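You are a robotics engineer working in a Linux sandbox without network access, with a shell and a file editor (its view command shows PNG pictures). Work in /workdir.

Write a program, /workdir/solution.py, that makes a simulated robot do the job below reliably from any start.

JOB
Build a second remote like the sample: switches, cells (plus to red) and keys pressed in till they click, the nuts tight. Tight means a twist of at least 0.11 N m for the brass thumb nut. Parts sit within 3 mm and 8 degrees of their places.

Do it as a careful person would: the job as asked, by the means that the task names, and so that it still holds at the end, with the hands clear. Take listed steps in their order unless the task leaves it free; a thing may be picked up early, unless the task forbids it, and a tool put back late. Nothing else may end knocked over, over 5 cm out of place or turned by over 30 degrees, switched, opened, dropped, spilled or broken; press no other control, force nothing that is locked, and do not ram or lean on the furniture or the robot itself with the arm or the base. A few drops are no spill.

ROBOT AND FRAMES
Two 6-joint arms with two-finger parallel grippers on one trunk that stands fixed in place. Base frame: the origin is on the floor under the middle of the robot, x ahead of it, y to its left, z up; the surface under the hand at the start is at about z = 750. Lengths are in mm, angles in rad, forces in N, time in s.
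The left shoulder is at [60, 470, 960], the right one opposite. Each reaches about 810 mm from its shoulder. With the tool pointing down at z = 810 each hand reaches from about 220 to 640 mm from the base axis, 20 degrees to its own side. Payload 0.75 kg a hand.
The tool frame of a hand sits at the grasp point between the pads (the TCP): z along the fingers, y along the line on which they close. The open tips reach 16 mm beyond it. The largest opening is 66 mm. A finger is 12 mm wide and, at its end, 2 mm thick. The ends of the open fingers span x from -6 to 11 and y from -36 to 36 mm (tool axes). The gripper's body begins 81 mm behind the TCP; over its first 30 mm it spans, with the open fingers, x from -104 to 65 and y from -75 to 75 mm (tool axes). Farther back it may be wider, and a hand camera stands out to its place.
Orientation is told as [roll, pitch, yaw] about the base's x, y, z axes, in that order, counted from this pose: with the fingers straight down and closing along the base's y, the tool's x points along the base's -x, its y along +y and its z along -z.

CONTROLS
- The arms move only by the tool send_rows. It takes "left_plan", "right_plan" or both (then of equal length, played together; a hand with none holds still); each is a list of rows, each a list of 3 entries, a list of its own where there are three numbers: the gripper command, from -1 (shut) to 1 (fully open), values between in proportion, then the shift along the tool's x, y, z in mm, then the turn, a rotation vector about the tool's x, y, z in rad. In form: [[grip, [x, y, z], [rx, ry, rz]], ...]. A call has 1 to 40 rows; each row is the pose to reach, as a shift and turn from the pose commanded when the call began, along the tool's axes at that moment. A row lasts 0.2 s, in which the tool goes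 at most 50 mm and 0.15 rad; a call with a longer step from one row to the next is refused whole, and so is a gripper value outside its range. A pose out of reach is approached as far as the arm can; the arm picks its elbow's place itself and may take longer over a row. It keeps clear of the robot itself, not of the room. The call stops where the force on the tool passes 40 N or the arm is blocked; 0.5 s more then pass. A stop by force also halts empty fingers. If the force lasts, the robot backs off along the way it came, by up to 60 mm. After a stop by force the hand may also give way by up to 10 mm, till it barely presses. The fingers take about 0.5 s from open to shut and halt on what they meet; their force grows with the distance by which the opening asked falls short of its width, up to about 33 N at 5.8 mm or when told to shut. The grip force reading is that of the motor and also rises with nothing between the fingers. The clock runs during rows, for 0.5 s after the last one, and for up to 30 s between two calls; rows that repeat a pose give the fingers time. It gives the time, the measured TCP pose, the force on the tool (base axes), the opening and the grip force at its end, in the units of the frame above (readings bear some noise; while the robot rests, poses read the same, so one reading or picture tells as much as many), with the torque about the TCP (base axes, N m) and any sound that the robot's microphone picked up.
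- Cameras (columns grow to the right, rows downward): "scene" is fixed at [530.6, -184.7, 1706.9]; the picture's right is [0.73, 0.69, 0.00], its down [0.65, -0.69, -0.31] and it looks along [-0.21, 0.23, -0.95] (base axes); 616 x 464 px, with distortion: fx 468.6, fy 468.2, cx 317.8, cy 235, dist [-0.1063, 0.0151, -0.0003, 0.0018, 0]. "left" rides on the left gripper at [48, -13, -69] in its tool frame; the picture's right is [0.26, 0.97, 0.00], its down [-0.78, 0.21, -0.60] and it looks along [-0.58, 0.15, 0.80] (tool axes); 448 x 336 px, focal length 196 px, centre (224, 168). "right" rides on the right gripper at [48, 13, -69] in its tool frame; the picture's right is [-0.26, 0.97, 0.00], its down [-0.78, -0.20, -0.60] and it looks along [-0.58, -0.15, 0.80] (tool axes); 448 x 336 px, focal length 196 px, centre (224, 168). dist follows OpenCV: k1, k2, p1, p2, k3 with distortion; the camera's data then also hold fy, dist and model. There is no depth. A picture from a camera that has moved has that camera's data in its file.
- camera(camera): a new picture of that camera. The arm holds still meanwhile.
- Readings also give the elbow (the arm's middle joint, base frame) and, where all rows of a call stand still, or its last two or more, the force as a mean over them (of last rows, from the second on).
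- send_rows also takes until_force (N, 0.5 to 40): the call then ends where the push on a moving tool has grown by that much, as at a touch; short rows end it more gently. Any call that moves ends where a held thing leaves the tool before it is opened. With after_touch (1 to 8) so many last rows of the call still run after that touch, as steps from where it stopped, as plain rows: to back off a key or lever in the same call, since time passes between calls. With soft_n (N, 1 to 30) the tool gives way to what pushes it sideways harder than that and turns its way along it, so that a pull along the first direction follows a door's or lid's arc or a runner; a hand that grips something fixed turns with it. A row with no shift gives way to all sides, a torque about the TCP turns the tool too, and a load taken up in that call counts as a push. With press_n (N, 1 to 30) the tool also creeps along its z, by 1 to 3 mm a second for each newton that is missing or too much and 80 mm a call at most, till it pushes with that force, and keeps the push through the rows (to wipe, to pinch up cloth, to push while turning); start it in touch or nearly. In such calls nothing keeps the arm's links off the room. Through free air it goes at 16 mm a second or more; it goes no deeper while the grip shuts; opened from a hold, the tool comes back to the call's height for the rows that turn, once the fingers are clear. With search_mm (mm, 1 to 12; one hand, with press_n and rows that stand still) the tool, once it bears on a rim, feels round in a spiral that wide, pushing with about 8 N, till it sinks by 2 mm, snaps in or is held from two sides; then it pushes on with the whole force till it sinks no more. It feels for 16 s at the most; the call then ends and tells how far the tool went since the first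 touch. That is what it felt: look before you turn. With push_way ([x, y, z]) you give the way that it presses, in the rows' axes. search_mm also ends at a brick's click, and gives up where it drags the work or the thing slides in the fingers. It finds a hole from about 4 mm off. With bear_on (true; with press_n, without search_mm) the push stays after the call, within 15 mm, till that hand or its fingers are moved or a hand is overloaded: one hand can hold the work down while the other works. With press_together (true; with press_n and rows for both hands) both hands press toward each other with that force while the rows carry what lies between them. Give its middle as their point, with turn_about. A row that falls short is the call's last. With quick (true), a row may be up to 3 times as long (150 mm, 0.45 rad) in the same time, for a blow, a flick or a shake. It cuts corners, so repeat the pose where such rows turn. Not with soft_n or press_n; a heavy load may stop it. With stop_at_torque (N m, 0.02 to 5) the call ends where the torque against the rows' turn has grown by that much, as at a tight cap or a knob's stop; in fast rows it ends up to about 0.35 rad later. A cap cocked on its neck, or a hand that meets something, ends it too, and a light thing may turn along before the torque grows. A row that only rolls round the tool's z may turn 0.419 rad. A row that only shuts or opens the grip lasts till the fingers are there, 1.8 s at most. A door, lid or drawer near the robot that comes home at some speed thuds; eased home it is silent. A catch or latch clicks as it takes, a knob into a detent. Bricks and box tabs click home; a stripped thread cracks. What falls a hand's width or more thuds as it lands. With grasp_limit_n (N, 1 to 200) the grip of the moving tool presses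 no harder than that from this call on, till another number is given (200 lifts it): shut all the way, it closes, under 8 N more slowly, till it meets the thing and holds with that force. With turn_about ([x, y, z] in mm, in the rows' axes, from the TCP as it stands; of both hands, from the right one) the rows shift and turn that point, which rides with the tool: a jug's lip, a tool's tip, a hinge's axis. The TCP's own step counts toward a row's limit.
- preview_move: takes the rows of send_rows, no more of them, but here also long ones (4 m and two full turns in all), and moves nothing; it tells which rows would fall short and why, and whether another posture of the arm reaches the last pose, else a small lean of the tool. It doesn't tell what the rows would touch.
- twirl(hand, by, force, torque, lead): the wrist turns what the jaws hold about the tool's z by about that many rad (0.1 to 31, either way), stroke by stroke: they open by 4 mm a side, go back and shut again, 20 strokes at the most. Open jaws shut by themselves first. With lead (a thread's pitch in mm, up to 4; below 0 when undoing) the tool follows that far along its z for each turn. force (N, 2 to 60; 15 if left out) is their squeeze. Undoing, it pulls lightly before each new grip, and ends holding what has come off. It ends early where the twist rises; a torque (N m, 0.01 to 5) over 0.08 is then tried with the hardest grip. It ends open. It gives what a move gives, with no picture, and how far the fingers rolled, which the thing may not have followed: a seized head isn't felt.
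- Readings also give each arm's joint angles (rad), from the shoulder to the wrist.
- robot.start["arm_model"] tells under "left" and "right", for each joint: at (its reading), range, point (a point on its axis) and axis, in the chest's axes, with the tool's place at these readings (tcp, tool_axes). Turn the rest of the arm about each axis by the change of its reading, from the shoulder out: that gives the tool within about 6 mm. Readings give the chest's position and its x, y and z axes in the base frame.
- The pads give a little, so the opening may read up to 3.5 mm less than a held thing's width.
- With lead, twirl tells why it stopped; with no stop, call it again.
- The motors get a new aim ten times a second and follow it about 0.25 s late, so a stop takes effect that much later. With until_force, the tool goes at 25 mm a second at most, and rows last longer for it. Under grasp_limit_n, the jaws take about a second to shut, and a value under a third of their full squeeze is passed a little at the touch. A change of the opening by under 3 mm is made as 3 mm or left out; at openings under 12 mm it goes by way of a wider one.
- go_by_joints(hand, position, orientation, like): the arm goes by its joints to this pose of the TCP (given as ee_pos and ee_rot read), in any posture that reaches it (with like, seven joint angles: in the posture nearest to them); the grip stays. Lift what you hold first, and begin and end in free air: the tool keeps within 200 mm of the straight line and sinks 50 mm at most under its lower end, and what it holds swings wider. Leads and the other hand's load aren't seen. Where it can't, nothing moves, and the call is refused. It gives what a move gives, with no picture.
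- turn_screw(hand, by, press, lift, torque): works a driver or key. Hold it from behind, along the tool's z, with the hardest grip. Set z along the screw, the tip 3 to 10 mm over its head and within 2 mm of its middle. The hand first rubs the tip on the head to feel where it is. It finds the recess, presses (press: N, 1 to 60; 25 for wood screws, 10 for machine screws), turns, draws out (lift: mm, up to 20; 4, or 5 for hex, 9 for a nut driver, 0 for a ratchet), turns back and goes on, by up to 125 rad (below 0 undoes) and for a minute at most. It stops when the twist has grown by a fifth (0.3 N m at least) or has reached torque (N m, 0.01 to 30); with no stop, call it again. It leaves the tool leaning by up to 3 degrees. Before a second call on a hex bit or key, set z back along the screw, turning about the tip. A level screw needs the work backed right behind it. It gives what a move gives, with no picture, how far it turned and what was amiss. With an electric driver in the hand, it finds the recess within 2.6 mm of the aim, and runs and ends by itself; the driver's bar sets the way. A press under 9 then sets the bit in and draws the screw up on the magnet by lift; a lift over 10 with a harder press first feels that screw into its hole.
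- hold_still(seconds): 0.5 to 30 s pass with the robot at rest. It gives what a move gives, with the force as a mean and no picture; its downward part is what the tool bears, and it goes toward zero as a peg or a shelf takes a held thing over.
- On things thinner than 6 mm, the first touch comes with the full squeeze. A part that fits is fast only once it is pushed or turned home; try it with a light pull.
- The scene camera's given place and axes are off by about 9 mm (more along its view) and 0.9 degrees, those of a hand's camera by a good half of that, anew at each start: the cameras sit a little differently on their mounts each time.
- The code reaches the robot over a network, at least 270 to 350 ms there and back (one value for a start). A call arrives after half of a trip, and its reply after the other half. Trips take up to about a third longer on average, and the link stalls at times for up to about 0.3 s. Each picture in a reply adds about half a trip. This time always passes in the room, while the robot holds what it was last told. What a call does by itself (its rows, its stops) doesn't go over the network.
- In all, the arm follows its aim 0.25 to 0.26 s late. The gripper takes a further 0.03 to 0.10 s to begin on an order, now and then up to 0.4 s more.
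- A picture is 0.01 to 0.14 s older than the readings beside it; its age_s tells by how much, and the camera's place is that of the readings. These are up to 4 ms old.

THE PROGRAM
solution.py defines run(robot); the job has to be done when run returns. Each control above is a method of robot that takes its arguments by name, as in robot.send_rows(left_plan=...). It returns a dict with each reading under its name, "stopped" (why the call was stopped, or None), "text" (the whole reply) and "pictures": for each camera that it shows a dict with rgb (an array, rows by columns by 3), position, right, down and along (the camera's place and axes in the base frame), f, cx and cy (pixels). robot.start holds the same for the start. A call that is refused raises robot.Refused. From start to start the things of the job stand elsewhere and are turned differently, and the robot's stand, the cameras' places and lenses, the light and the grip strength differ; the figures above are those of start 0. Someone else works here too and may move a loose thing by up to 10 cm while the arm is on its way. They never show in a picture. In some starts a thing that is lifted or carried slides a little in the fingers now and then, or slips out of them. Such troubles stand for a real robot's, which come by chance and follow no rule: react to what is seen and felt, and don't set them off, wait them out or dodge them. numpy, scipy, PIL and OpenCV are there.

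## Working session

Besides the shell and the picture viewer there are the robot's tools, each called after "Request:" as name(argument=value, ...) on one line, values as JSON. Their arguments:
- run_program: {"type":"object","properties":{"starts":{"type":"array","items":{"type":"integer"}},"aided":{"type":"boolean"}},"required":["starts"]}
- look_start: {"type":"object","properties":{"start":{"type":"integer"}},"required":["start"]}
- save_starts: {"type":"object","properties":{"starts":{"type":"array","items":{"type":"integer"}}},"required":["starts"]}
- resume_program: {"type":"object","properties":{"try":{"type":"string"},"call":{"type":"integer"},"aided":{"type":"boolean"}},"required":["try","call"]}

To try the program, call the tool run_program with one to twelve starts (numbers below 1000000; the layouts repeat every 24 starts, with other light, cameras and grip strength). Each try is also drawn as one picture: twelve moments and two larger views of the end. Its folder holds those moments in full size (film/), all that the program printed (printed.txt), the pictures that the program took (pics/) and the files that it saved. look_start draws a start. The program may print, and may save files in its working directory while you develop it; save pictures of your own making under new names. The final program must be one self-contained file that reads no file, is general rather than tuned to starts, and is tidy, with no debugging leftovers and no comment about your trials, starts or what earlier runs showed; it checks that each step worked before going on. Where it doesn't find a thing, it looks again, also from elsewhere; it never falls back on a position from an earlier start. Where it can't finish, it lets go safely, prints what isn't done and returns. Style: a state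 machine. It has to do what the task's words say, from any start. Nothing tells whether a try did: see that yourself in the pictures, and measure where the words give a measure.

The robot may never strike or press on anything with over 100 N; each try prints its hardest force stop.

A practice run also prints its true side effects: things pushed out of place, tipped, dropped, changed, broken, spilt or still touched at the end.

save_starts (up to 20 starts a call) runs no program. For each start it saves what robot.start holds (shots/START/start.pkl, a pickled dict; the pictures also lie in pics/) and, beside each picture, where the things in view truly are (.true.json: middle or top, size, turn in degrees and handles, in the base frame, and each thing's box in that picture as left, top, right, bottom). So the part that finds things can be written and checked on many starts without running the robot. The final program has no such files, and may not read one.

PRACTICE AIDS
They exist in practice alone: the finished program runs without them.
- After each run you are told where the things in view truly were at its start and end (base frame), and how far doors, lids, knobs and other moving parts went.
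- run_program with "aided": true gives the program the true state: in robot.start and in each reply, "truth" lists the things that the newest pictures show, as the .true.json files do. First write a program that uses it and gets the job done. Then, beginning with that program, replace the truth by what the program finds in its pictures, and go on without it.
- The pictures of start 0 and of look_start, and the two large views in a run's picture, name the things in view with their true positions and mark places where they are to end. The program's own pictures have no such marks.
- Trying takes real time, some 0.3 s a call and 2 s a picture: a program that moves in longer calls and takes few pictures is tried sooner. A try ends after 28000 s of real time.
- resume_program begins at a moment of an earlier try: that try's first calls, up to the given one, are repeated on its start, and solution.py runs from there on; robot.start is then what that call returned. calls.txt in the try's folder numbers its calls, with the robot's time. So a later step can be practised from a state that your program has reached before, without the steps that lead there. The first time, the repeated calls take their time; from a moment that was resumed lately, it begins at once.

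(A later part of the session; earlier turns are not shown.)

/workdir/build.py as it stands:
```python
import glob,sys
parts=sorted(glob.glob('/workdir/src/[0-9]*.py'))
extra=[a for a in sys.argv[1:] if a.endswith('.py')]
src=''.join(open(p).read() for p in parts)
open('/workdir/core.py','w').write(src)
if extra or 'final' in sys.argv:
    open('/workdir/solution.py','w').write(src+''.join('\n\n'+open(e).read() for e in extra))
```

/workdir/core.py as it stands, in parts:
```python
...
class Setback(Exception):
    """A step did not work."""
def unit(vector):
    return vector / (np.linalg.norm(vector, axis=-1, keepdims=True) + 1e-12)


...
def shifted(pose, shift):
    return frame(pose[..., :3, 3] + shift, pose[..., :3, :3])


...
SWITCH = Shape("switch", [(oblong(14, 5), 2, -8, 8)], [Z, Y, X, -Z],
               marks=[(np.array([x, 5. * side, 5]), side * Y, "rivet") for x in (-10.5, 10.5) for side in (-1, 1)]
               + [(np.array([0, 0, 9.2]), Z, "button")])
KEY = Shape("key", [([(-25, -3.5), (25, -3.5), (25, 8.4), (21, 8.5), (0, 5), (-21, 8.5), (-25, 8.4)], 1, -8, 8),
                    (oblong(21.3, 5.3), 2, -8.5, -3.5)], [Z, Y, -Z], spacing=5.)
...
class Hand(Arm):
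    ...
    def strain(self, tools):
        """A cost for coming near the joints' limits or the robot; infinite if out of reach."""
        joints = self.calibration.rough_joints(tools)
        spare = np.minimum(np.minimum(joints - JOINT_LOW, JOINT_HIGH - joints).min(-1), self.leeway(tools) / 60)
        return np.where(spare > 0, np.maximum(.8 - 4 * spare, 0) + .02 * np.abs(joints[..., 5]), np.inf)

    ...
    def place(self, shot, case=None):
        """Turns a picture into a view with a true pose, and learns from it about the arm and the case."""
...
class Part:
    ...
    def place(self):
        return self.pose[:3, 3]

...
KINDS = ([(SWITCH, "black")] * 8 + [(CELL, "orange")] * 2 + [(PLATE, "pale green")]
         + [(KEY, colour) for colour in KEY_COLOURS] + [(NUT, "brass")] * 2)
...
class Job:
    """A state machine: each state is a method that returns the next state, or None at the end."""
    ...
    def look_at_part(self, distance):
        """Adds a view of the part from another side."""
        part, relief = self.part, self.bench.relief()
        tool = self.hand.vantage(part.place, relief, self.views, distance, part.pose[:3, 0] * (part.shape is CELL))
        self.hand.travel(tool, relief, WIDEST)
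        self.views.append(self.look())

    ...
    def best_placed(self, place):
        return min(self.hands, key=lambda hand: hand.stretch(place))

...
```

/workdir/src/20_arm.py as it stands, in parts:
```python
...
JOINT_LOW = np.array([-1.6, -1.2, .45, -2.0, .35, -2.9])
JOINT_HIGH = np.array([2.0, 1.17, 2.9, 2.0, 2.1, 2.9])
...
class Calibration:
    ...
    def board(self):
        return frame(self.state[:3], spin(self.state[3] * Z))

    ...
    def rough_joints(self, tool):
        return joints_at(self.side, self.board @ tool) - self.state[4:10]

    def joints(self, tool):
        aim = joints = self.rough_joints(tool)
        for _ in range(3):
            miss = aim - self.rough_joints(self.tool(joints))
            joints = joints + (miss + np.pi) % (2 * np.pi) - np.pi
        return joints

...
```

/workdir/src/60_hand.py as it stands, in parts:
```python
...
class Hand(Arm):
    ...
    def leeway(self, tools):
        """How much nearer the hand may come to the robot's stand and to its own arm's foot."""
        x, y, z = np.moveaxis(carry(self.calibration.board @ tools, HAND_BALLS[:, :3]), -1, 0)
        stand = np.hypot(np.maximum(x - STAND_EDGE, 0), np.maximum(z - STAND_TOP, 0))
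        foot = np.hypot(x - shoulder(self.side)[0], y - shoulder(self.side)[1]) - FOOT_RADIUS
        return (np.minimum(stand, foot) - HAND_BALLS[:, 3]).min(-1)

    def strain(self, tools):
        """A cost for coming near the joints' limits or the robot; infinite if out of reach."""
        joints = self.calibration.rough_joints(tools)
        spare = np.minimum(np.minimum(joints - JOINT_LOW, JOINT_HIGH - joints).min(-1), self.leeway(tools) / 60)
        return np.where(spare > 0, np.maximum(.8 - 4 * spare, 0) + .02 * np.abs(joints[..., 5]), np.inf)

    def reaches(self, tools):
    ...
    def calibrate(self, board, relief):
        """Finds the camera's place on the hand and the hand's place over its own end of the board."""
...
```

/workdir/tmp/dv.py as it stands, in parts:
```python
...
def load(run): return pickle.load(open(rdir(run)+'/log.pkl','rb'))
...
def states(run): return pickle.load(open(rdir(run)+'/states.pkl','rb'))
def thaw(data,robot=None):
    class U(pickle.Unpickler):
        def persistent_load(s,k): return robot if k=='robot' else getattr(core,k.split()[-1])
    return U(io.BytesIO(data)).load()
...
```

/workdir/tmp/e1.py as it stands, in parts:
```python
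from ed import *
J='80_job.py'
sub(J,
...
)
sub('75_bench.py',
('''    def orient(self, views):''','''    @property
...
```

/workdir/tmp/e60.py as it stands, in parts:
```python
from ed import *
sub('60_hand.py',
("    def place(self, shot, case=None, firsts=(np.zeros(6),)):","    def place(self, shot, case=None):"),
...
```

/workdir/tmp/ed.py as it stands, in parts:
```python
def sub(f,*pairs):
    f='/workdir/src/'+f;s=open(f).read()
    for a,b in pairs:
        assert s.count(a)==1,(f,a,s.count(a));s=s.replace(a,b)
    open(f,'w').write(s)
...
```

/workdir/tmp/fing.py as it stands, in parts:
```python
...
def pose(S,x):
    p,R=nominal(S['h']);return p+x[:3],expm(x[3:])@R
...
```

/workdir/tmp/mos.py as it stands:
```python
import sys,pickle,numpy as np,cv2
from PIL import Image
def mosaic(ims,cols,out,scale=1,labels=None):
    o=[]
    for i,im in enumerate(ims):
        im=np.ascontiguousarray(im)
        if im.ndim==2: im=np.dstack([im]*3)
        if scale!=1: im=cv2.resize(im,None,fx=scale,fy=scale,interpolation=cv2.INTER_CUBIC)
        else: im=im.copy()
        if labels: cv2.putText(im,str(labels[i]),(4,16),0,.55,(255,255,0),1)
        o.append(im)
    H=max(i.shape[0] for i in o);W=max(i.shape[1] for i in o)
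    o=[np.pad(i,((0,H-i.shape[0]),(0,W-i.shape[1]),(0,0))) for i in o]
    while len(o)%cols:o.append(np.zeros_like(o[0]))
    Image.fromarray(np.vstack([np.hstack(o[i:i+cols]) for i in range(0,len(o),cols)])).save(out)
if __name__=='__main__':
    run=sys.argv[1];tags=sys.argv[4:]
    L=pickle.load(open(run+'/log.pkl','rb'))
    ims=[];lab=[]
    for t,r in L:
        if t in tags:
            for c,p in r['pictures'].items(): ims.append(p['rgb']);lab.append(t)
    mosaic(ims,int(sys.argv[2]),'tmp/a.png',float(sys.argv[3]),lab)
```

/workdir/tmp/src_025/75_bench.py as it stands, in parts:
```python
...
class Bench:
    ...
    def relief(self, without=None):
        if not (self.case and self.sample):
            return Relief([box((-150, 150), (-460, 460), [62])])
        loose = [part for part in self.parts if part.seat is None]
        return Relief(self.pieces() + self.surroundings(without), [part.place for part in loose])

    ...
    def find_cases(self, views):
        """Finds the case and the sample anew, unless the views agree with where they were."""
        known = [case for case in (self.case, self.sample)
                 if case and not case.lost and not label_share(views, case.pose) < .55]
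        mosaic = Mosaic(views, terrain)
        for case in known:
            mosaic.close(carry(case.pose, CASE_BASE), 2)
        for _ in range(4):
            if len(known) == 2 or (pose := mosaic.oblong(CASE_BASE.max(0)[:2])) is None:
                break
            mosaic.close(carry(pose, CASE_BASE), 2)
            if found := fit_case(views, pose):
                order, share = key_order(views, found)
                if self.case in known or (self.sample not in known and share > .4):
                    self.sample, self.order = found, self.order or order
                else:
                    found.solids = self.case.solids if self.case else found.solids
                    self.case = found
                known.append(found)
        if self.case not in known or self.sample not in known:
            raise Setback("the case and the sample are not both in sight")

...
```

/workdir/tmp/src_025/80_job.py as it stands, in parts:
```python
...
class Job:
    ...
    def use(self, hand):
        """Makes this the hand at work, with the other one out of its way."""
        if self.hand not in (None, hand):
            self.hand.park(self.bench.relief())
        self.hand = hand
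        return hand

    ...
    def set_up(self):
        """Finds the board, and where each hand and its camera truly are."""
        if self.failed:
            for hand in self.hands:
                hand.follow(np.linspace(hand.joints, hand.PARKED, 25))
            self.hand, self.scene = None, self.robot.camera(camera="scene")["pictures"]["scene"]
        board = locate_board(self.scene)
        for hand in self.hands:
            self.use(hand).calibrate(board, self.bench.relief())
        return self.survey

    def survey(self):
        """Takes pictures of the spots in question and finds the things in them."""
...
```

```bash
cd /workdir/tmp; (python3 h51.py 021 022 > o1.txt &  python3 h51.py 023 025 > o2.txt; wait); cat o1.txt o2.txt | cut -c1-170
```

```text
023_start102 l 2s 12 scene [330. 111.] old [327. 107.] [([332.0, 111.0], 1056), ([324.0, 106.0], 1020), ([327.0, 107.0], 1019)]
023_start102 r 2s 7 scene [330. 111.] old [326.  98.] [([326.0, 98.0], 1540), ([312.0, 104.0], 1520), ([399.0, 102.0], 601)]
023_start105 l 2s 8 scene [326. 112.] old [320. 101.] [([320.0, 101.0], 1046), ([275.0, 101.0], 367), ([333.0, 108.0], 350)]
023_start105 r 2s 8 scene [326. 112.] old [326.  98.] [([326.0, 98.0], 1245), ([335.0, 93.0], 802), ([366.0, 97.0], 736)]
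023_start106 l 2s 8 scene [482. 104.] old [464.  97.] [([459.0, 92.0], 1101), ([463.0, 96.0], 1082), ([462.0, 95.0], 882)]
023_start106 r 2s 6 scene [482. 104.] old [482.  95.] [([481.0, 95.0], 1215), ([499.0, 104.0], 664), ([498.0, 84.0], 659)]
023_start108 l 2s 11 scene [410.  96.] old [419.  99.] [([419.0, 99.0], 973), ([415.0, 97.0], 969), ([423.0, 103.0], 956)]
023_start108 r 3s 12 scene [410.  96.] old [426.  96.] [([423.0, 98.0], 1365), ([423.0, 98.0], 1225), ([427.0, 96.0], 1202)]
023_start112 l 2s 13 scene [450. 188.] old [420. 199.] [([420.0, 199.0], 1181), ([417.0, 196.0], 1172), ([427.0, 118.0], 640)]
023_start112 r 3s 11 scene [450. 188.] old [434. 190.] [([434.0, 190.0], 853), ([442.0, 186.0], 592), ([441.0, 186.0], 564)]
023_start113 l 3s 14 scene [375.  84.] old [374.  49.] [([370.0, 47.0], 1107), ([374.0, 49.0], 1102), ([382.0, 56.0], 1030)]
023_start113 r 2s 10 scene [375.  84.] old [372.  50.] [([372.0, 50.0], 1289), ([375.0, 128.0], 968), ([378.0, 127.0], 940)]
023_start116 l 2s 7 scene [344. 231.] old [325. 251.] [([324.0, 251.0], 1314), ([334.0, 187.0], 798), ([332.0, 253.0], 736)]
023_start116 r 2s 11 scene [344. 231.] old [324. 252.] [([324.0, 252.0], 937), ([337.0, 248.0], 674), ([335.0, 248.0], 672)]
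023_start99 l 2s 9 scene [476. 239.] old [475. 241.] [([474.0, 242.0], 1162), ([475.0, 241.0], 1156), ([476.0, 240.0], 1060)]
023_start99 r 2s 1 scene [476. 239.] old [483. 240.] [([483.0, 240.0], 676)]
025_start121 l 3s 16 scene [342.  95.] old [338. 106.] [([338.0, 106.0], 1066), ([341.0, 108.0], 979), ([333.0, 106.0], 956)]
025_start121 r 2s 11 scene [342.  95.] old [324.  96.] [([324.0, 96.0], 1464), ([333.0, 91.0], 614), ([394.0, 100.0], 591)]
025_start130 l 2s 11 scene [482. 119.] old [460.  93.] [([455.0, 89.0], 1152), ([463.0, 96.0], 1136), ([460.0, 93.0], 1105)]
025_start130 r 2s 6 scene [482. 119.] old [483.  94.] [([483.0, 94.0], 1260), ([501.0, 82.0], 562), ([501.0, 102.0], 560)]
025_start134 l 2s 10 scene [370. 260.] old [375. 255.] [([375.0, 254.0], 1110), ([372.0, 252.0], 1096), ([375.0, 255.0], 1043)]
025_start134 r 2s 3 scene [370. 260.] old [366. 253.] [([366.0, 253.0], 624), ([387.0, 243.0], 550), ([384.0, 245.0], 546)]
025_start135 l 3s 6 scene [370.  95.] old [373.  95.] [([373.0, 96.0], 1190), ([372.0, 97.0], 725), ([370.0, 95.0], 720)]
025_start135 r 2s 6 scene [370.  95.] old [374. 105.] [([374.0, 105.0], 1293), ([389.0, 95.0], 643), ([389.0, 93.0], 576)]
025_start139 l 5s 28 scene [338.  52.] old [363.  45.] [([370.0, 49.0], 813), ([369.0, 48.0], 810), ([366.0, 46.0], 787)]
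025_start139 r 4s 23 scene [338.  52.] old [278.  52.] [([364.0, 56.0], 999), ([367.0, 55.0], 975), ([363.0, 57.0], 973)]
025_start140 l 2s 7 scene [316. 251.] old [322. 249.] [([322.0, 249.0], 1119), ([323.0, 250.0], 1113), ([326.0, 252.0], 1011)]
025_start140 r 2s 5 scene [316. 251.] old [315. 255.] [([315.0, 255.0], 1002), ([336.0, 247.0], 855), ([334.0, 248.0], 853)]
025_start141 l 2s 10 scene [370. 156.] old [376. 154.] [([376.0, 154.0], 1022), ([376.0, 154.0], 958), ([283.0, 156.0], 644)]
025_start141 r 2s 6 scene [370. 156.] old [375. 146.] [([375.0, 146.0], 1176), ([394.0, 155.0], 444), ([395.0, 175.0], 438)]
025_start142 l 2s 7 scene [429.  63.] old [426.  49.] [([422.0, 45.0], 1271), ([426.0, 49.0], 1237), ([489.0, 83.0], 23)]
025_start142 r 2s 6 scene [429.  63.] old [429.  55.] [([429.0, 55.0], 1334), ([445.0, 44.0], 900), ([446.0, 43.0], 898)]Traceback (most recent call last):
  File "/workdir/tmp/h51.py", line 14, in <module>
    if e[1]['camera']==h.name: shots.append((pic(L,i,h.name),h.joints,[66,50,36,66,24][len(shots)]))
                                                                      ~~~~~~~~~~~~~~~~^^^^^^^^^^^^
IndexError: list index out of range
```

```bash
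cd /workdir; grep -v "^$" runs/025_start130/printed.txt | head -20; cat tmp/dry.py; cat tmp/h50.py
```

```text
[610] take: the fingers do not get down round the part
[626] survey: the case and the sample are not both in sight
[882] choose: no key is in sight
[965] choose: no key is in sight
[1037] choose: no key is in sight
[1129] choose: no key is in sight
The remote is built.
from dv import *
import json
def setup(s):
    T=json.load(open(sorted(glob.glob(f'/workdir/shots/{s}/pics/*scene*.true.json'))[0]))['things'];start=pickle.load(open(f'/workdir/shots/{s}/start.pkl','rb'))
    class R: pass
    r=R();r.start=start;O=np.array([t['centre'] for t in T if 'plate' in t['name']][0])+[-60,220,-11]
    hands=[Hand(r,n) for n in('left','right')]
    for h in hands: h.calibration=Calibration(h.side,np.r_[O,0],[1]*4)
    b=Bench();b.case=Case(place_at(10,0,0));b.sample=Case(place_at(10,330,0))
    for t in T:
        sh=next((v for k,v in(('plate',PLATE),('switch',SWITCH),('cell',CELL),('nut',NUT),('rocker',KEY)) if k in t['name']),None)
        if sh is None: continue
        col={'clear':'pale green','key':'black'}.get(t['name'].split()[0],t['name'].split()[0])
        a=np.radians(t['yaw']);tilt=np.radians(t['tilt'])
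        ax=spin(a*Z) if sh in(CELL,) else spin(np.pi/2*Z) if sh is PLATE else spin((a+np.pi/2)*Z)@spin(tilt*X)
        p=Part(sh,col,frame(np.array(t['centre'])-O,ax))
        if sh is not PLATE: p.pose=dropped(sh,p.pose)
        b.parts.append(p);b.clutter+=[carry(p.pose,x) for x in RESTS.get(sh,[])]
    return hands,b
if __name__=='__main__':
  only=[SHAPES[a] for a in sys.argv[1].split(',')]
  for s in map(int,sys.argv[2:]) if sys.argv[2:] else range(24):
    hands,b=setup(s);o=[]
    for sh,seats in((SWITCH,SWITCH_SEATS),(CELL,CELL_SEATS),(PLATE,[PLATE_SEAT]),(KEY,KEY_SEATS),(NUT,NUT_SEATS)):
        seats=list(seats);parts=sorted([p for p in b.parts if p.shape is sh],key=lambda p:np.linalg.norm(p.place))
        for p in parts:
            mine=[seats[KEY_COLOURS.index(p.colour)]] if sh is KEY else seats;w=sh.name[0].upper()+':';k=0
            for _ in range(5 if sh in only else 0):
                pl=plan_move(sh,p.pose,shifted(np.array([tilted(b.case.pose@m,FITS[sh].tilt) for m in mine]),FITS[sh].release*Z),hands,b.relief(p))
                if not pl: w+='NONE';break
                w+=pl.hand.name[0]+(f'{carry(pl.grip,[TIP])[0,0]:.0f}/{np.arccos(-pl.grip[2,2]):.2f}' if sh is PLATE else '');k=pl.seat
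                if sh is CELL and k is not None:
                    seat=tilted(pl.goal,-FITS[sh].tilt);seat=shifted(seat,-FITS[sh].release*Z);T=np.array([shifted(tilted(seat,t),a*seat[:3,0]+h*Z)@pl.grip for a,h,t in CELL_PATH]);w+='(%.2f %.2f)'%(pl.hand.strain(T).max(),np.arccos(-T[2,2,2]))
                if k is not None: break
                p.pose=laid_flat(sh,pl.goal)
            p.seat=mine[k or 0] if sh is KEY else seats.pop(k or 0)
            if sh in only:o.append(w)
    print(s,' '.join(o),flush=True)
from dv import *
import os,re
def odd(t): return [l for l in t.split('\n') if not re.match(r'(t:|left_|right_|chest|left joints|right joints|heard|\s*$)',l)]
if len(sys.argv)>2:
    L=load(sys.argv[1]);n=0;a,b=int(sys.argv[2]),int(sys.argv[3])
    for e in L[1:]:
        if e[0]=='note': continue
        n+=1
        if a<=n<=b and e[0]!='camera': print(n,odd(e[2]['text']))
else:
  for run in sorted(os.path.basename(d) for d in glob.glob(f'/workdir/runs/{sys.argv[1]}*')):
    L=load(run);n=0;o=[]
    for e in L[1:]:
        if e[0]=='note':
            if e[1]=='state': st=e[2][1]
            continue
        n+=1
        if e[0]!='camera' and odd(e[2]['text']): o.append(f"{n}:{st}:{odd(e[2]['text'])[0][:40]}")
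    print(run,o)
```

```bash
cd /workdir/tmp; python3 - <<'EOF'
from dv import *
S=states('025_start130');L=load('025_start130')
for n,s,d in S:
    if 585<n<615:
        j=thaw(d)
        print(n,s,j.part.shape.name,j.part.place,j.plan and j.plan.hand.name)
        if s=='take':
            h=j.plan.hand;T=j.part.pose@j.plan.grip;up=unit(Z-T[2,1]*T[:3,1])
            for u in(0,20): print(h.calibration.rough_joints(shifted(T,u*up)),h.calibration.joints(shifted(T,u*up)),h.strain(shifted(T,u*up)),T[:3,2])
            print(h.calibration.state[4:10])
print(L[0][2]['arm_model']['right'])
EOF
python3 h50.py 025_start130 598 612 | cut -c1-330
```

```text
587 inspect cell [ -80.2 -190.1    7. ] right
592 take cell [ -81.01 -189.84    6.97] left
[ 1.09  1.14  0.63 -0.13  1.07 -2.79] [ 1.09  1.14  0.63 -0.13  1.07 -2.79] 0.7419800913893478 [ 0.18 -0.18 -0.97]
[ 1.09  1.11  0.62 -0.13  1.11 -2.79] [ 1.09  1.11  0.62 -0.13  1.11 -2.79] 0.6301062959412924 [ 0.18 -0.18 -0.97]
[-0.02 -0.   -0.01  0.04  0.05 -0.03]
610 recover cell [ -80.12 -191.14    8.06] left
612 survey cell [ -80.12 -191.14    8.06] left
{'at': [0.90722, 0.29636, 0.0, 1.30743, -0.0007, 1.54846, 0.90722], 'range': [[-3.05433, 3.05433], [-1.81514, 1.22173], [0.0, 0.0], [0.03491, 3.10669], [-3.05433, 3.05433], [-1.8326, 2.19911], [-3.05433, 3.05433]], 'point': [[60.0, -470.0, -48.1], [60.0, -470.0, 0.0], [60.0, -470.0, 0.0], [149.0, -356.1, 269.5], [272.2, -198.7, 263.0], [333.7, -119.9, 259.7], [333.1, -120.8, 154.9]], 'axis': [[0.0, 0.0, 1.0], [-0.7878, 0.616, 0.0], [0.0, 0.0, 0.0], [-0.7878, 0.616, 0.0], [0.6157, 0.7873, -0.0329], [-0.7878, 0.616, -0.0007], [-0.0059, -0.0087, -0.9999]], 'slides': [False, False, False, False, False, False, False], 'tcp': [332.6, -121.7, 59.9], 'tool_axes': [[-1.0, 0.0009, 0.0051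], [0.0009, 1.0, -0.0087], [-0.0051, -0.0087, -0.9999]]}
598 []
599 ['left hand out of reach, approached as far as the arm can: row 2 (row 2: joint 2 at its end (1 is at the shoulder); short by 8.0 mm and 0.017 rad)']
600 ['left hand out of reach, approached as far as the arm can: row 1 (row 1: joint 2 at its end (1 is at the shoulder); short by 5.0 mm and 0.017 rad)']
601 ['left hand out of reach, approached as far as the arm can: row 2 (row 2: joint 2 at its end (1 is at the shoulder); short by 8.0 mm and 0.0 rad)']
602 ['left hand out of reach, approached as far as the arm can: row 2 (row 2: joint 2 at its end (1 is at the shoulder); short by 7.0 mm and 0.0 rad)']
603 ['left hand out of reach, approached as far as the arm can: row 1 (row 1: joint 2 at its end (1 is at the shoulder); short by 5.0 mm and 0.017 rad)']
604 ['left hand out of reach, approached as far as the arm can: row 2 (row 2: joint 2 at its end (1 is at the shoulder); short by 5.0 mm and 0.0 rad)']
605 ['left hand out of reach, approached as far as the arm can: row 1 (row 1: joint 2 at its end (1 is at the shoulder); short by 9.0 mm and 0.017 rad)']
606 ['left hand out of reach, approached as far as the arm can: row 1 (row 1: joint 2 at its end (1 is at the shoulder); short by 9.0 mm and 0.017 rad)']
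607 ['left hand out of reach, approached as far as the arm can: row 1 (row 1: joint 2 at its end (1 is at the shoulder); short by 9.0 mm and 0.017 rad)']
608 ['left hand out of reach, approached as far as the arm can: row 1 (row 1: joint 2 at its end (1 is at the shoulder); short by 9.0 mm and 0.035 rad)']
609 ['left hand out of reach, approached as far as the arm can: row 1 (row 1: joint 2 at its end (1 is at the shoulder); short by 9.0 mm and 0.017 rad)']
610 ['left hand out of reach, approached as far as the arm can: row 1 (row 1: joint 2 at its end (1 is at the shoulder); short by 8.0 mm and 0.017 rad)']
611 []
612 []
```

```bash
cd /workdir/tmp; sed -i 's/Calibration(h.side,np.r_\[O,0\],\[1\]\*4)/Calibration(h.side,np.r_[O,0])/' dry.py; python3 dry.py switch,cell,plate,key,nut 3 10 4 22 > dry_old.txt & 
cd /workdir/tmp; sleep 3; cat > e61.py <<'EOF'
from ed import *
sub('60_hand.py',
("""        spare = np.minimum(np.minimum(joints - JOINT_LOW, JOINT_HIGH - joints).min(-1), self.leeway(tools) / 60)
        return np.where(spare > 0, np.maximum(.8 - 4 * spare, 0) + .02 * np.abs(joints[..., 5]), np.inf)
""","""        spares = np.minimum(joints - JOINT_LOW, JOINT_HIGH - joints)
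        spare = np.minimum(spares.min(-1), self.leeway(tools) / 60)
        stretched = np.maximum(1.5 - 15 * np.minimum(spares[..., 1], spares[..., 2] / 1.5), 0)
        return np.where(spare > 0, np.maximum(.8 - 4 * spare, 0) + stretched + .02 * np.abs(joints[..., 5]), np.inf)
"""))
sub('75_bench.py',
("""        if self.case not in known or self.sample not in known:
""","""        if not (self.case and self.sample) or self.case.lost:
"""))
sub('80_job.py',
("""            self.use(hand).calibrate(board, self.bench.relief())
""","""            self.use(hand).calibrate(board, self.bench.relief())
        if np.linalg.norm(np.subtract(*(hand.calibration.board[:2, 3] for hand in self.hands))) > 55:
            raise Setback("the hands do not agree on where the board is")
"""))
EOF
python3 e61.py; cd ..; python3 build.py; cd tmp; python3 dry.py switch,cell,plate,key,nut 3 10 4 22 > dry_new.txt; wait; cat dry_old.txt dry_new.txt
```

```text
3 S:ll S:ll S:lll S:lll S:ll S:ll S:lll S:lll C:rl(0.04 0.14) C:rl(0.05 0.14) P:l52/0.17 K:l K:l K:rl N:l N:rl
10 S:ll S:lll S:ll S:ll S:ll S:ll S:lll S:ll C:rl(0.01 0.23) C:rl(0.37 0.14) P:r-75/0.44 K:l K:l K:rl N:r N:rl
4 S:ll S:ll S:ll S:ll S:lll S:rl S:ll S:lr C:rl(0.01 0.03) C:rl(0.01 0.03) P:r-52/0.17 K:lll K:r K:rl N:r N:rl
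22 S:ll S:lll S:ll S:ll S:ll S:ll S:l S:lr C:rl(0.01 0.03) C:rl(0.01 0.03) P:r-52/0.17 K:r K:rl K:rl N:r N:rl
3 S:ll S:ll S:lll S:lll S:ll S:ll S:lll S:lll C:rl(0.04 0.14) C:rl(0.05 0.14) P:l75/0.17 K:l K:l K:rl N:l N:rl
10 S:ll S:lll S:ll S:ll S:ll S:ll S:lll S:ll C:rl(0.01 0.23) C:rll(0.02 0.03) P:r-75/0.44 K:l K:l K:rl N:r N:rl
4 S:ll S:ll S:ll S:ll S:lll S:rl S:ll S:lr C:rl(0.01 0.03) C:rl(0.01 0.03) P:r-52/0.17 K:lll K:r K:rl N:r N:rl
22 S:ll S:lll S:ll S:ll S:ll S:ll S:l S:lr C:rl(0.01 0.03) C:rl(0.01 0.03) P:r-52/0.17 K:r K:rl K:rl N:r N:rl
```

```bash
cd /workdir; cat > exp/cfg_d.py <<'EOF'
RESUME = None
KINDS[:] = KINDS + [(SWITCH, "black")] * 6 + [(KEY, "black")] * 5
def gather(self):
    parts = [p for p in self.bench.parts if p.colour == 'black']
    parts.sort(key=lambda p: -p.place[1])
    for k, self.part in enumerate(parts):
        self.robot.state = f'gather{k}'
        try:
            self.use(self.best_placed(self.part.place)); self.views = []
            for d in (125, 125, 100, 100): self.look_at_part(d)
        except Setback as e: print('x', k, e)
    print(len(parts), [round(p.doubt, 2) for p in parts if p.doubt])
Job.gather = gather
Job.choose = gather
def patch(job, state):
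    job.bench.leniency = .08
    return state
def STOP(job, state, n): return job.setbacks > 2
EOF
python3 build.py exp/drive.py exp/cfg_d.py
```

```text
(no output)
```

Request:
run_program(starts=[240,241,242,243,244,245,246,247,248,249,250,251])

```text
start 240: the program ran to its end; ended at 440 s after 167 calls; force stops 0; side effects: none; picture: runs/026_start240/film.png
truly, at the start (base frame, mm): clear key plate middle [434.0, -70.0, 770.0], turned -90.0 degrees; key switch middle [286.0, 24.0, 764.0], turned 84.0 degrees; key switch middle [255.0, 68.0, 755.0], turned 164.0 degrees; key switch middle [472.0, 275.0, 764.0], turned 28.0 degrees; key switch middle [350.0, 320.0, 764.0], turned -63.0 degrees; key switch middle [473.0, 160.0, 764.0], turned -38.0 degrees; key switch middle [450.0, 343.0, 764.0], turned -15.0 degrees; key switch middle [253.0, 259.0, 759.0], turned 174.0 degrees; key switch middle [407.0, 272.0, 764.0], turned 160.0 degrees; orange cell middle [439.0, -215.0, 766.0], turned -90.0 degrees; orange cell middle [391.0, -215.0, 766.0], turned -90.0 degrees; brass thumb nut middle [361.0, -282.0, 760.0], turned -1.0 degrees; brass thumb nut middle [472.0, -267.0, 766.0], turned -160.0 degrees; blue rocker key middle [279.0, -30.0, 768.0], turned 1.0 degrees; red rocker key middle [279.0, -181.0, 768.0], turned -55.0 degrees; green rocker key middle [291.0, -262.0, 768.0], turned 156.0 degrees
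truly, at the end (base frame, mm): clear key plate middle [434.0, -70.0, 770.0], turned -90.0 degrees; key switch middle [286.0, 24.0, 764.0], turned 84.0 degrees; key switch middle [255.0, 68.0, 755.0], turned 164.0 degrees; key switch middle [472.0, 275.0, 764.0], turned 29.0 degrees; key switch middle [350.0, 320.0, 764.0], turned -64.0 degrees; key switch middle [473.0, 160.0, 764.0], turned -38.0 degrees; key switch middle [450.0, 343.0, 764.0], turned -15.0 degrees; key switch middle [253.0, 259.0, 759.0], turned 174.0 degrees; key switch middle [340.0, 275.0, 764.0], turned 162.0 degrees; orange cell middle [439.0, -215.0, 766.0], turned -90.0 degrees; orange cell middle [391.0, -215.0, 766.0], turned -90.0 degrees; brass thumb nut middle [361.0, -282.0, 760.0], turned -1.0 degrees; brass thumb nut middle [472.0, -267.0, 766.0], turned -160.0 degrees; blue rocker key middle [279.0, -30.0, 768.0], turned 1.0 degrees; red rocker key middle [279.0, -181.0, 768.0], turned -55.0 degrees; green rocker key middle [291.0, -262.0, 768.0], turned 156.0 degrees
10 [np.float64(0.29)]

start 241: the simulator could not run this start; take another

start 242: the program ran to its end; ended at 410 s after 157 calls; force stops 0; side effects: none; picture: runs/026_start242/film.png
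truly, at the start (base frame, mm): clear key plate middle [434.0, -170.0, 770.0], turned -90.0 degrees; key switch middle [505.0, 267.0, 755.0], turned 14.0 degrees; key switch middle [477.0, 165.0, 764.0], turned -25.0 degrees; key switch middle [496.0, -18.0, 759.0], turned 6.0 degrees; key switch middle [290.0, 108.0, 764.0], turned -16.0 degrees; key switch middle [277.0, 340.0, 764.0], turned -165.0 degrees; key switch middle [287.0, 257.0, 764.0], turned -87.0 degrees; key switch middle [416.0, 185.0, 764.0], turned 81.0 degrees; key switch middle [273.0, 179.0, 764.0], turned 144.0 degrees; orange cell middle [439.0, -315.0, 766.0], turned -90.0 degrees; orange cell middle [391.0, -315.0, 766.0], turned -90.0 degrees; brass thumb nut middle [452.0, -366.0, 766.0], turned 81.0 degrees; brass thumb nut middle [369.0, -233.0, 766.0], turned 32.0 degrees; blue rocker key middle [368.0, -178.0, 768.0], turned 57.0 degrees; red rocker key middle [486.0, 88.0, 766.0], turned -87.0 degrees; green rocker key middle [385.0, -379.0, 765.0], turned -145.0 degrees
truly, at the end (base frame, mm): clear key plate middle [434.0, -170.0, 770.0], turned -90.0 degrees; key switch middle [505.0, 267.0, 755.0], turned 14.0 degrees; key switch middle [477.0, 165.0, 764.0], turned -25.0 degrees; key switch middle [496.0, -18.0, 759.0], turned 6.0 degrees; key switch middle [290.0, 108.0, 764.0], turned -16.0 degrees; key switch middle [277.0, 340.0, 764.0], turned -165.0 degrees; key switch middle [287.0, 257.0, 764.0], turned -87.0 degrees; key switch middle [416.0, 185.0, 764.0], turned 81.0 degrees; key switch middle [273.0, 179.0, 764.0], turned 144.0 degrees; orange cell middle [439.0, -315.0, 766.0], turned -90.0 degrees; orange cell middle [391.0, -315.0, 766.0], turned -90.0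 degrees; brass thumb nut middle [452.0, -366.0, 766.0], turned 81.0 degrees; brass thumb nut middle [369.0, -233.0, 766.0], turned 32.0 degrees; blue rocker key middle [368.0, -178.0, 768.0], turned 57.0 degrees; red rocker key middle [486.0, 88.0, 766.0], turned -87.0 degrees; green rocker key middle [385.0, -379.0, 765.0], turned -145.0 degrees
9 [np.float64(0.02)]

start 243: the program ran to its end; ended at 404 s after 152 calls; force stops 0; side effects: none; picture: runs/026_start243/film.png
truly, at the start (base frame, mm): clear key plate middle [534.0, 30.0, 770.0], turned -90.0 degrees; key switch middle [607.0, 227.0, 755.0], turned 171.0 degrees; key switch middle [373.0, 164.0, 764.0], turned 154.0 degrees; key switch middle [487.0, 377.0, 764.0], turned 113.0 degrees; key switch middle [374.0, 281.0, 764.0], turned 179.0 degrees; key switch middle [368.0, 465.0, 764.0], turned 178.0 degrees; key switch middle [379.0, 370.0, 764.0], turned -159.0 degrees; key switch middle [430.0, 377.0, 764.0], turned 175.0 degrees; key switch middle [395.0, 509.0, 764.0], turned 173.0 degrees; orange cell middle [539.0, -115.0, 766.0], turned -90.0 degrees; orange cell middle [491.0, -115.0, 766.0], turned -90.0 degrees; brass thumb nut middle [591.0, -160.0, 757.0], turned -125.0 degrees; brass thumb nut middle [381.0, -76.0, 766.0], turned 85.0 degrees; blue rocker key middle [399.0, 72.0, 768.0], turned 34.0 degrees; red rocker key middle [451.0, 93.0, 768.0], turned -170.0 degrees; green rocker key middle [439.0, -89.0, 768.0], turned 71.0 degrees
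truly, at the end (base frame, mm): clear key plate middle [534.0, 30.0, 770.0], turned -90.0 degrees; key switch middle [607.0, 227.0, 755.0], turned 171.0 degrees; key switch middle [373.0, 164.0, 764.0], turned 154.0 degrees; key switch middle [487.0, 377.0, 764.0], turned 113.0 degrees; key switch middle [374.0, 281.0, 764.0], turned 179.0 degrees; key switch middle [368.0, 465.0, 764.0], turned 178.0 degrees; key switch middle [379.0, 370.0, 764.0], turned -159.0 degrees; key switch middle [430.0, 377.0, 764.0], turned 175.0 degrees; key switch middle [395.0, 509.0, 764.0], turned 173.0 degrees; orange cell middle [539.0, -115.0, 766.0], turned -90.0 degrees; orange cell middle [491.0, -115.0, 766.0], turned -90.0 degrees; brass thumb nut middle [591.0, -160.0, 757.0], turned -125.0 degrees; brass thumb nut middle [381.0, -76.0, 766.0], turned 85.0 degrees; blue rocker key middle [399.0, 72.0, 768.0], turned 34.0 degrees; red rocker key middle [451.0, 93.0, 768.0], turned -170.0 degrees; green rocker key middle [439.0, -89.0, 768.0], turned 71.0 degrees
9 [np.float64(0.05)]

start 244: the program ran to its end; ended at 449 s after 168 calls; force stops 0; side effects: none; picture: runs/026_start244/film.png
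truly, at the start (base frame, mm): clear key plate middle [484.0, -170.0, 770.0], turned -90.0 degrees; key switch middle [356.0, 160.0, 764.0], turned 173.0 degrees; key switch middle [545.0, 115.0, 755.0], turned 156.0 degrees; key switch middle [406.0, 176.0, 764.0], turned -107.0 degrees; key switch middle [494.0, 212.0, 764.0], turned 76.0 degrees; key switch middle [347.0, -103.0, 764.0], turned -6.0 degrees; key switch middle [342.0, 20.0, 764.0], turned 37.0 degrees; key switch middle [355.0, 279.0, 764.0], turned 26.0 degrees; key switch middle [330.0, 67.0, 764.0], turned -2.0 degrees; orange cell middle [489.0, -315.0, 766.0], turned -90.0 degrees; orange cell middle [441.0, -315.0, 766.0], turned -90.0 degrees; brass thumb nut middle [325.0, -63.0, 766.0], turned 93.0 degrees; brass thumb nut middle [379.0, -186.0, 766.0], turned -177.0 degrees; blue rocker key middle [326.0, -330.0, 768.0], turned 159.0 degrees; red rocker key middle [552.0, 69.0, 758.0], turned 13.0 degrees; green rocker key middle [328.0, -246.0, 768.0], turned 124.0 degrees
truly, at the end (base frame, mm): clear key plate middle [484.0, -170.0, 770.0], turned -90.0 degrees; key switch middle [356.0, 160.0, 764.0], turned 173.0 degrees; key switch middle [545.0, 115.0, 755.0], turned 156.0 degrees; key switch middle [406.0, 176.0, 764.0], turned -107.0 degrees; key switch middle [494.0, 212.0, 764.0], turned 76.0 degrees; key switch middle [347.0, -103.0, 764.0], turned -6.0 degrees; key switch middle [342.0, 20.0, 764.0], turned 37.0 degrees; key switch middle [355.0, 279.0, 764.0], turned 26.0 degrees; key switch middle [330.0, 67.0, 764.0], turned -2.0 degrees; orange cell middle [489.0, -315.0, 766.0], turned -90.0 degrees; orange cell middle [441.0, -315.0, 766.0], turned -90.0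 degrees; brass thumb nut middle [325.0, -63.0, 766.0], turned 93.0 degrees; brass thumb nut middle [379.0, -186.0, 766.0], turned -177.0 degrees; blue rocker key middle [326.0, -330.0, 768.0], turned 159.0 degrees; red rocker key middle [552.0, 69.0, 758.0], turned 13.0 degrees; green rocker key middle [328.0, -246.0, 768.0], turned 124.0 degrees
10 [np.float64(0.25), np.float64(0.06)]

start 245: the program ran to its end; ended at 429 s after 159 calls; force stops 0; side effects: none; picture: runs/026_start245/film.png
truly, at the start (base frame, mm): clear key plate middle [434.0, -120.0, 770.0], turned -90.0 degrees; key switch middle [420.0, 288.0, 764.0], turned 9.0 degrees; key switch middle [477.0, 195.0, 764.0], turned 9.0 degrees; key switch middle [274.0, 339.0, 764.0], turned 95.0 degrees; key switch middle [268.0, 63.0, 764.0], turned -179.0 degrees; key switch middle [309.0, -24.0, 764.0], turned 107.0 degrees; key switch middle [273.0, 228.0, 764.0], turned 152.0 degrees; key switch middle [354.0, 275.0, 764.0], turned 168.0 degrees; key switch middle [284.0, 178.0, 764.0], turned 134.0 degrees; orange cell middle [439.0, -265.0, 766.0], turned -90.0 degrees; orange cell middle [391.0, -265.0, 766.0], turned -90.0 degrees; brass thumb nut middle [491.0, -65.0, 757.0], turned 39.0 degrees; brass thumb nut middle [288.0, -276.0, 766.0], turned 151.0 degrees; blue rocker key middle [329.0, -306.0, 768.0], turned -163.0 degrees; red rocker key middle [279.0, -138.0, 768.0], turned -154.0 degrees; green rocker key middle [282.0, -188.0, 768.0], turned -80.0 degrees
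truly, at the end (base frame, mm): clear key plate middle [434.0, -120.0, 770.0], turned -90.0 degrees; key switch middle [420.0, 288.0, 764.0], turned 9.0 degrees; key switch middle [477.0, 195.0, 764.0], turned 9.0 degrees; key switch middle [274.0, 339.0, 764.0], turned 95.0 degrees; key switch middle [268.0, 63.0, 764.0], turned -179.0 degrees; key switch middle [309.0, -24.0, 764.0], turned 107.0 degrees; key switch middle [273.0, 228.0, 764.0], turned 152.0 degrees; key switch middle [354.0, 275.0, 764.0], turned 168.0 degrees; key switch middle [284.0, 178.0, 764.0], turned 134.0 degrees; orange cell middle [391.0, -265.0, 766.0], turned -90.0 degrees; brass thumb nut middle [288.0, -276.0, 766.0], turned 151.0 degrees; blue rocker key middle [329.0, -306.0, 768.0], turned -163.0 degrees; red rocker key middle [279.0, -138.0, 768.0], turned -154.0 degrees; green rocker key middle [282.0, -188.0, 768.0], turned -80.0 degrees; black rocker key middle [358.0, -67.0, 768.0], turned -123.0 degrees; remote case middle [383.0, 100.0, 781.0], turned -90.0 degrees
9 []

start 246: the program ran to its end; ended at 494 s after 187 calls; force stops 0; side effects: none; picture: runs/026_start246/film.png
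truly, at the start (base frame, mm): clear key plate middle [384.0, -120.0, 770.0], turned -90.0 degrees; key switch middle [439.0, 208.0, 758.0], turned -2.0 degrees; key switch middle [452.0, 67.0, 755.0], turned -176.0 degrees; key switch middle [444.0, 257.0, 755.0], turned -164.0 degrees; key switch middle [241.0, 51.0, 764.0], turned -49.0 degrees; key switch middle [243.0, 390.0, 764.0], turned 46.0 degrees; key switch middle [443.0, 125.0, 755.0], turned 160.0 degrees; key switch middle [245.0, 334.0, 764.0], turned 176.0 degrees; key switch middle [238.0, 296.0, 764.0], turned 107.0 degrees; orange cell middle [389.0, -265.0, 766.0], turned -90.0 degrees; orange cell middle [341.0, -265.0, 766.0], turned -90.0 degrees; brass thumb nut middle [208.0, -50.0, 760.0], turned -91.0 degrees; brass thumb nut middle [284.0, -60.0, 766.0], turned 171.0 degrees; blue rocker key middle [272.0, -97.0, 768.0], turned -79.0 degrees; red rocker key middle [277.0, 278.0, 768.0], turned -175.0 degrees; green rocker key middle [454.0, -63.0, 758.0], turned 0.0 degrees
truly, at the end (base frame, mm): clear key plate middle [384.0, -120.0, 770.0], turned -90.0 degrees; key switch middle [439.0, 208.0, 758.0], turned -2.0 degrees; key switch middle [452.0, 67.0, 755.0], turned -176.0 degrees; key switch middle [444.0, 257.0, 755.0], turned -164.0 degrees; key switch middle [241.0, 51.0, 764.0], turned -48.0 degrees; key switch middle [243.0, 390.0, 764.0], turned 45.0 degrees; key switch middle [443.0, 125.0, 755.0], turned 160.0 degrees; key switch middle [245.0, 334.0, 764.0], turned 176.0 degrees; key switch middle [238.0, 296.0, 764.0], turned 107.0 degrees; orange cell middle [389.0, -265.0, 766.0], turned -90.0 degrees; orange cell middle [341.0, -265.0, 766.0], turned -90.0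 degrees; brass thumb nut middle [208.0, -50.0, 760.0], turned -91.0 degrees; brass thumb nut middle [284.0, -60.0, 766.0], turned 171.0 degrees; blue rocker key middle [272.0, -97.0, 768.0], turned -79.0 degrees; red rocker key middle [361.0, 261.0, 768.0], turned -178.0 degrees; green rocker key middle [454.0, -63.0, 758.0], turned 0.0 degrees
12 [np.float64(0.1), np.float64(0.26), np.float64(0.15), np.float64(0.25)]

start 247: the program ran to its end; ended at 451 s after 172 calls; force stops 0; side effects: none; picture: runs/026_start247/film.png
truly, at the start (base frame, mm): clear key plate middle [434.0, 30.0, 770.0], turned -90.0 degrees; key switch middle [478.0, 301.0, 764.0], turned -23.0 degrees; key switch middle [473.0, 166.0, 764.0], turned -8.0 degrees; key switch middle [334.0, 411.0, 764.0], turned 148.0 degrees; key switch middle [375.0, 363.0, 764.0], turned -94.0 degrees; key switch middle [274.0, 437.0, 764.0], turned 167.0 degrees; key switch middle [284.0, 249.0, 764.0], turned 23.0 degrees; key switch middle [282.0, 336.0, 764.0], turned 154.0 degrees; key switch middle [328.0, 136.0, 764.0], turned -115.0 degrees; orange cell middle [439.0, -115.0, 766.0], turned -90.0 degrees; orange cell middle [391.0, -115.0, 766.0], turned -90.0 degrees; brass thumb nut middle [288.0, -88.0, 766.0], turned 150.0 degrees; brass thumb nut middle [395.0, -184.0, 760.0], turned 174.0 degrees; blue rocker key middle [318.0, -16.0, 768.0], turned 35.0 degrees; red rocker key middle [271.0, 145.0, 768.0], turned -30.0 degrees; green rocker key middle [325.0, -154.0, 768.0], turned -169.0 degrees
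truly, at the end (base frame, mm): clear key plate middle [434.0, 30.0, 770.0], turned -90.0 degrees; key switch middle [478.0, 301.0, 764.0], turned -23.0 degrees; key switch middle [473.0, 166.0, 764.0], turned -8.0 degrees; key switch middle [334.0, 411.0, 764.0], turned 148.0 degrees; key switch middle [375.0, 363.0, 764.0], turned -94.0 degrees; key switch middle [274.0, 437.0, 764.0], turned 167.0 degrees; key switch middle [284.0, 249.0, 764.0], turned 23.0 degrees; key switch middle [282.0, 336.0, 764.0], turned 154.0 degrees; key switch middle [328.0, 136.0, 764.0], turned -115.0 degrees; orange cell middle [439.0, -115.0, 766.0], turned -90.0 degrees; orange cell middle [391.0, -115.0, 766.0], turned -90.0 degrees; brass thumb nut middle [288.0, -88.0, 766.0], turned 150.0 degrees; brass thumb nut middle [395.0, -184.0, 760.0], turned 174.0 degrees; blue rocker key middle [318.0, -16.0, 768.0], turned 35.0 degrees; red rocker key middle [271.0, 145.0, 768.0], turned -30.0 degrees; green rocker key middle [325.0, -154.0, 768.0], turned -169.0 degrees
11 [np.float64(0.29), np.float64(0.23), np.float64(0.32)]

start 248: the simulator could not run this start; take another

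start 249: the program ran to its end; ended at 422 s after 171 calls; force stops 0; side effects: none; picture: runs/026_start249/film.png
truly, at the start (base frame, mm): clear key plate middle [384.0, -120.0, 770.0], turned -90.0 degrees; key switch middle [433.0, 209.0, 763.0], turned 0.0 degrees; key switch middle [241.0, 40.0, 764.0], turned 21.0 degrees; key switch middle [373.0, -13.0, 764.0], turned 83.0 degrees; key switch middle [228.0, 93.0, 764.0], turned -158.0 degrees; key switch middle [228.0, 279.0, 764.0], turned 6.0 degrees; key switch middle [229.0, 168.0, 764.0], turned 129.0 degrees; key switch middle [368.0, 256.0, 764.0], turned -2.0 degrees; key switch middle [424.0, 156.0, 764.0], turned -15.0 degrees; orange cell middle [389.0, -265.0, 766.0], turned -90.0 degrees; orange cell middle [341.0, -265.0, 766.0], turned -90.0 degrees; brass thumb nut middle [280.0, -295.0, 766.0], turned -111.0 degrees; brass thumb nut middle [325.0, -180.0, 766.0], turned 109.0 degrees; blue rocker key middle [442.0, 27.0, 764.0], turned -82.0 degrees; red rocker key middle [245.0, -64.0, 768.0], turned -114.0 degrees; green rocker key middle [242.0, -188.0, 768.0], turned -177.0 degrees
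truly, at the end (base frame, mm): clear key plate middle [384.0, -120.0, 770.0], turned -90.0 degrees; key switch middle [433.0, 209.0, 763.0], turned 0.0 degrees; key switch middle [241.0, 40.0, 764.0], turned 21.0 degrees; key switch middle [373.0, -13.0, 764.0], turned 83.0 degrees; key switch middle [228.0, 93.0, 764.0], turned -158.0 degrees; key switch middle [228.0, 279.0, 764.0], turned 6.0 degrees; key switch middle [229.0, 168.0, 764.0], turned 129.0 degrees; key switch middle [368.0, 256.0, 764.0], turned -2.0 degrees; key switch middle [424.0, 156.0, 764.0], turned -15.0 degrees; orange cell middle [389.0, -265.0, 766.0], turned -90.0 degrees; orange cell middle [341.0, -265.0, 766.0], turned -90.0 degrees; brass thumb nut middle [280.0, -295.0, 766.0], turned -111.0 degrees; brass thumb nut middle [325.0, -180.0, 766.0], turned 109.0 degrees; blue rocker key middle [442.0, 27.0, 764.0], turned -82.0 degrees; red rocker key middle [245.0, -64.0, 768.0], turned -114.0 degrees; green rocker key middle [242.0, -188.0, 768.0], turned -177.0 degrees
11 [np.float64(0.17), np.float64(0.12), np.float64(0.14)]

start 250: the program ran to its end; ended at 367 s after 158 calls; force stops 0; side effects: none; picture: runs/026_start250/film.png
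truly, at the start (base frame, mm): clear key plate middle [534.0, -120.0, 770.0], turned -90.0 degrees; key switch middle [370.0, 380.0, 764.0], turned -160.0 degrees; key switch middle [492.0, 301.0, 764.0], turned -97.0 degrees; key switch middle [577.0, 132.0, 764.0], turned 21.0 degrees; key switch middle [409.0, 200.0, 764.0], turned -178.0 degrees; key switch middle [374.0, 98.0, 764.0], turned 179.0 degrees; key switch middle [351.0, 348.0, 755.0], turned -176.0 degrees; key switch middle [370.0, 256.0, 764.0], turned -176.0 degrees; key switch middle [433.0, 261.0, 764.0], turned -17.0 degrees; orange cell middle [539.0, -265.0, 766.0], turned -90.0 degrees; orange cell middle [491.0, -265.0, 766.0], turned -90.0 degrees; brass thumb nut middle [376.0, -247.0, 766.0], turned -96.0 degrees; brass thumb nut middle [524.0, -334.0, 757.0], turned -102.0 degrees; blue rocker key middle [420.0, -311.0, 768.0], turned -147.0 degrees; red rocker key middle [436.0, -36.0, 768.0], turned -90.0 degrees; green rocker key middle [374.0, 1.0, 768.0], turned -36.0 degrees
truly, at the end (base frame, mm): clear key plate middle [534.0, -120.0, 770.0], turned -90.0 degrees; key switch middle [370.0, 380.0, 764.0], turned -160.0 degrees; key switch middle [492.0, 301.0, 764.0], turned -97.0 degrees; key switch middle [577.0, 132.0, 764.0], turned 21.0 degrees; key switch middle [409.0, 200.0, 764.0], turned -178.0 degrees; key switch middle [351.0, 348.0, 755.0], turned -176.0 degrees; key switch middle [370.0, 256.0, 764.0], turned -176.0 degrees; key switch middle [433.0, 261.0, 764.0], turned -17.0 degrees; orange cell middle [539.0, -265.0, 766.0], turned -90.0 degrees; orange cell middle [491.0, -265.0, 766.0], turned -90.0 degrees; brass thumb nut middle [376.0, -247.0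, 766.0], turned -96.0 degrees; brass thumb nut middle [524.0, -334.0, 757.0], turned -102.0 degrees; blue rocker key middle [420.0, -311.0, 768.0], turned -147.0 degrees; red rocker key middle [436.0, -36.0, 768.0], turned -90.0 degrees; green rocker key middle [374.0, 1.0, 768.0], turned -36.0 degrees; black rocker key middle [602.0, 61.0, 758.0], turned 37.0 degrees
9 [np.float64(0.32)]

start 251: the simulator could not run this start; take another
```

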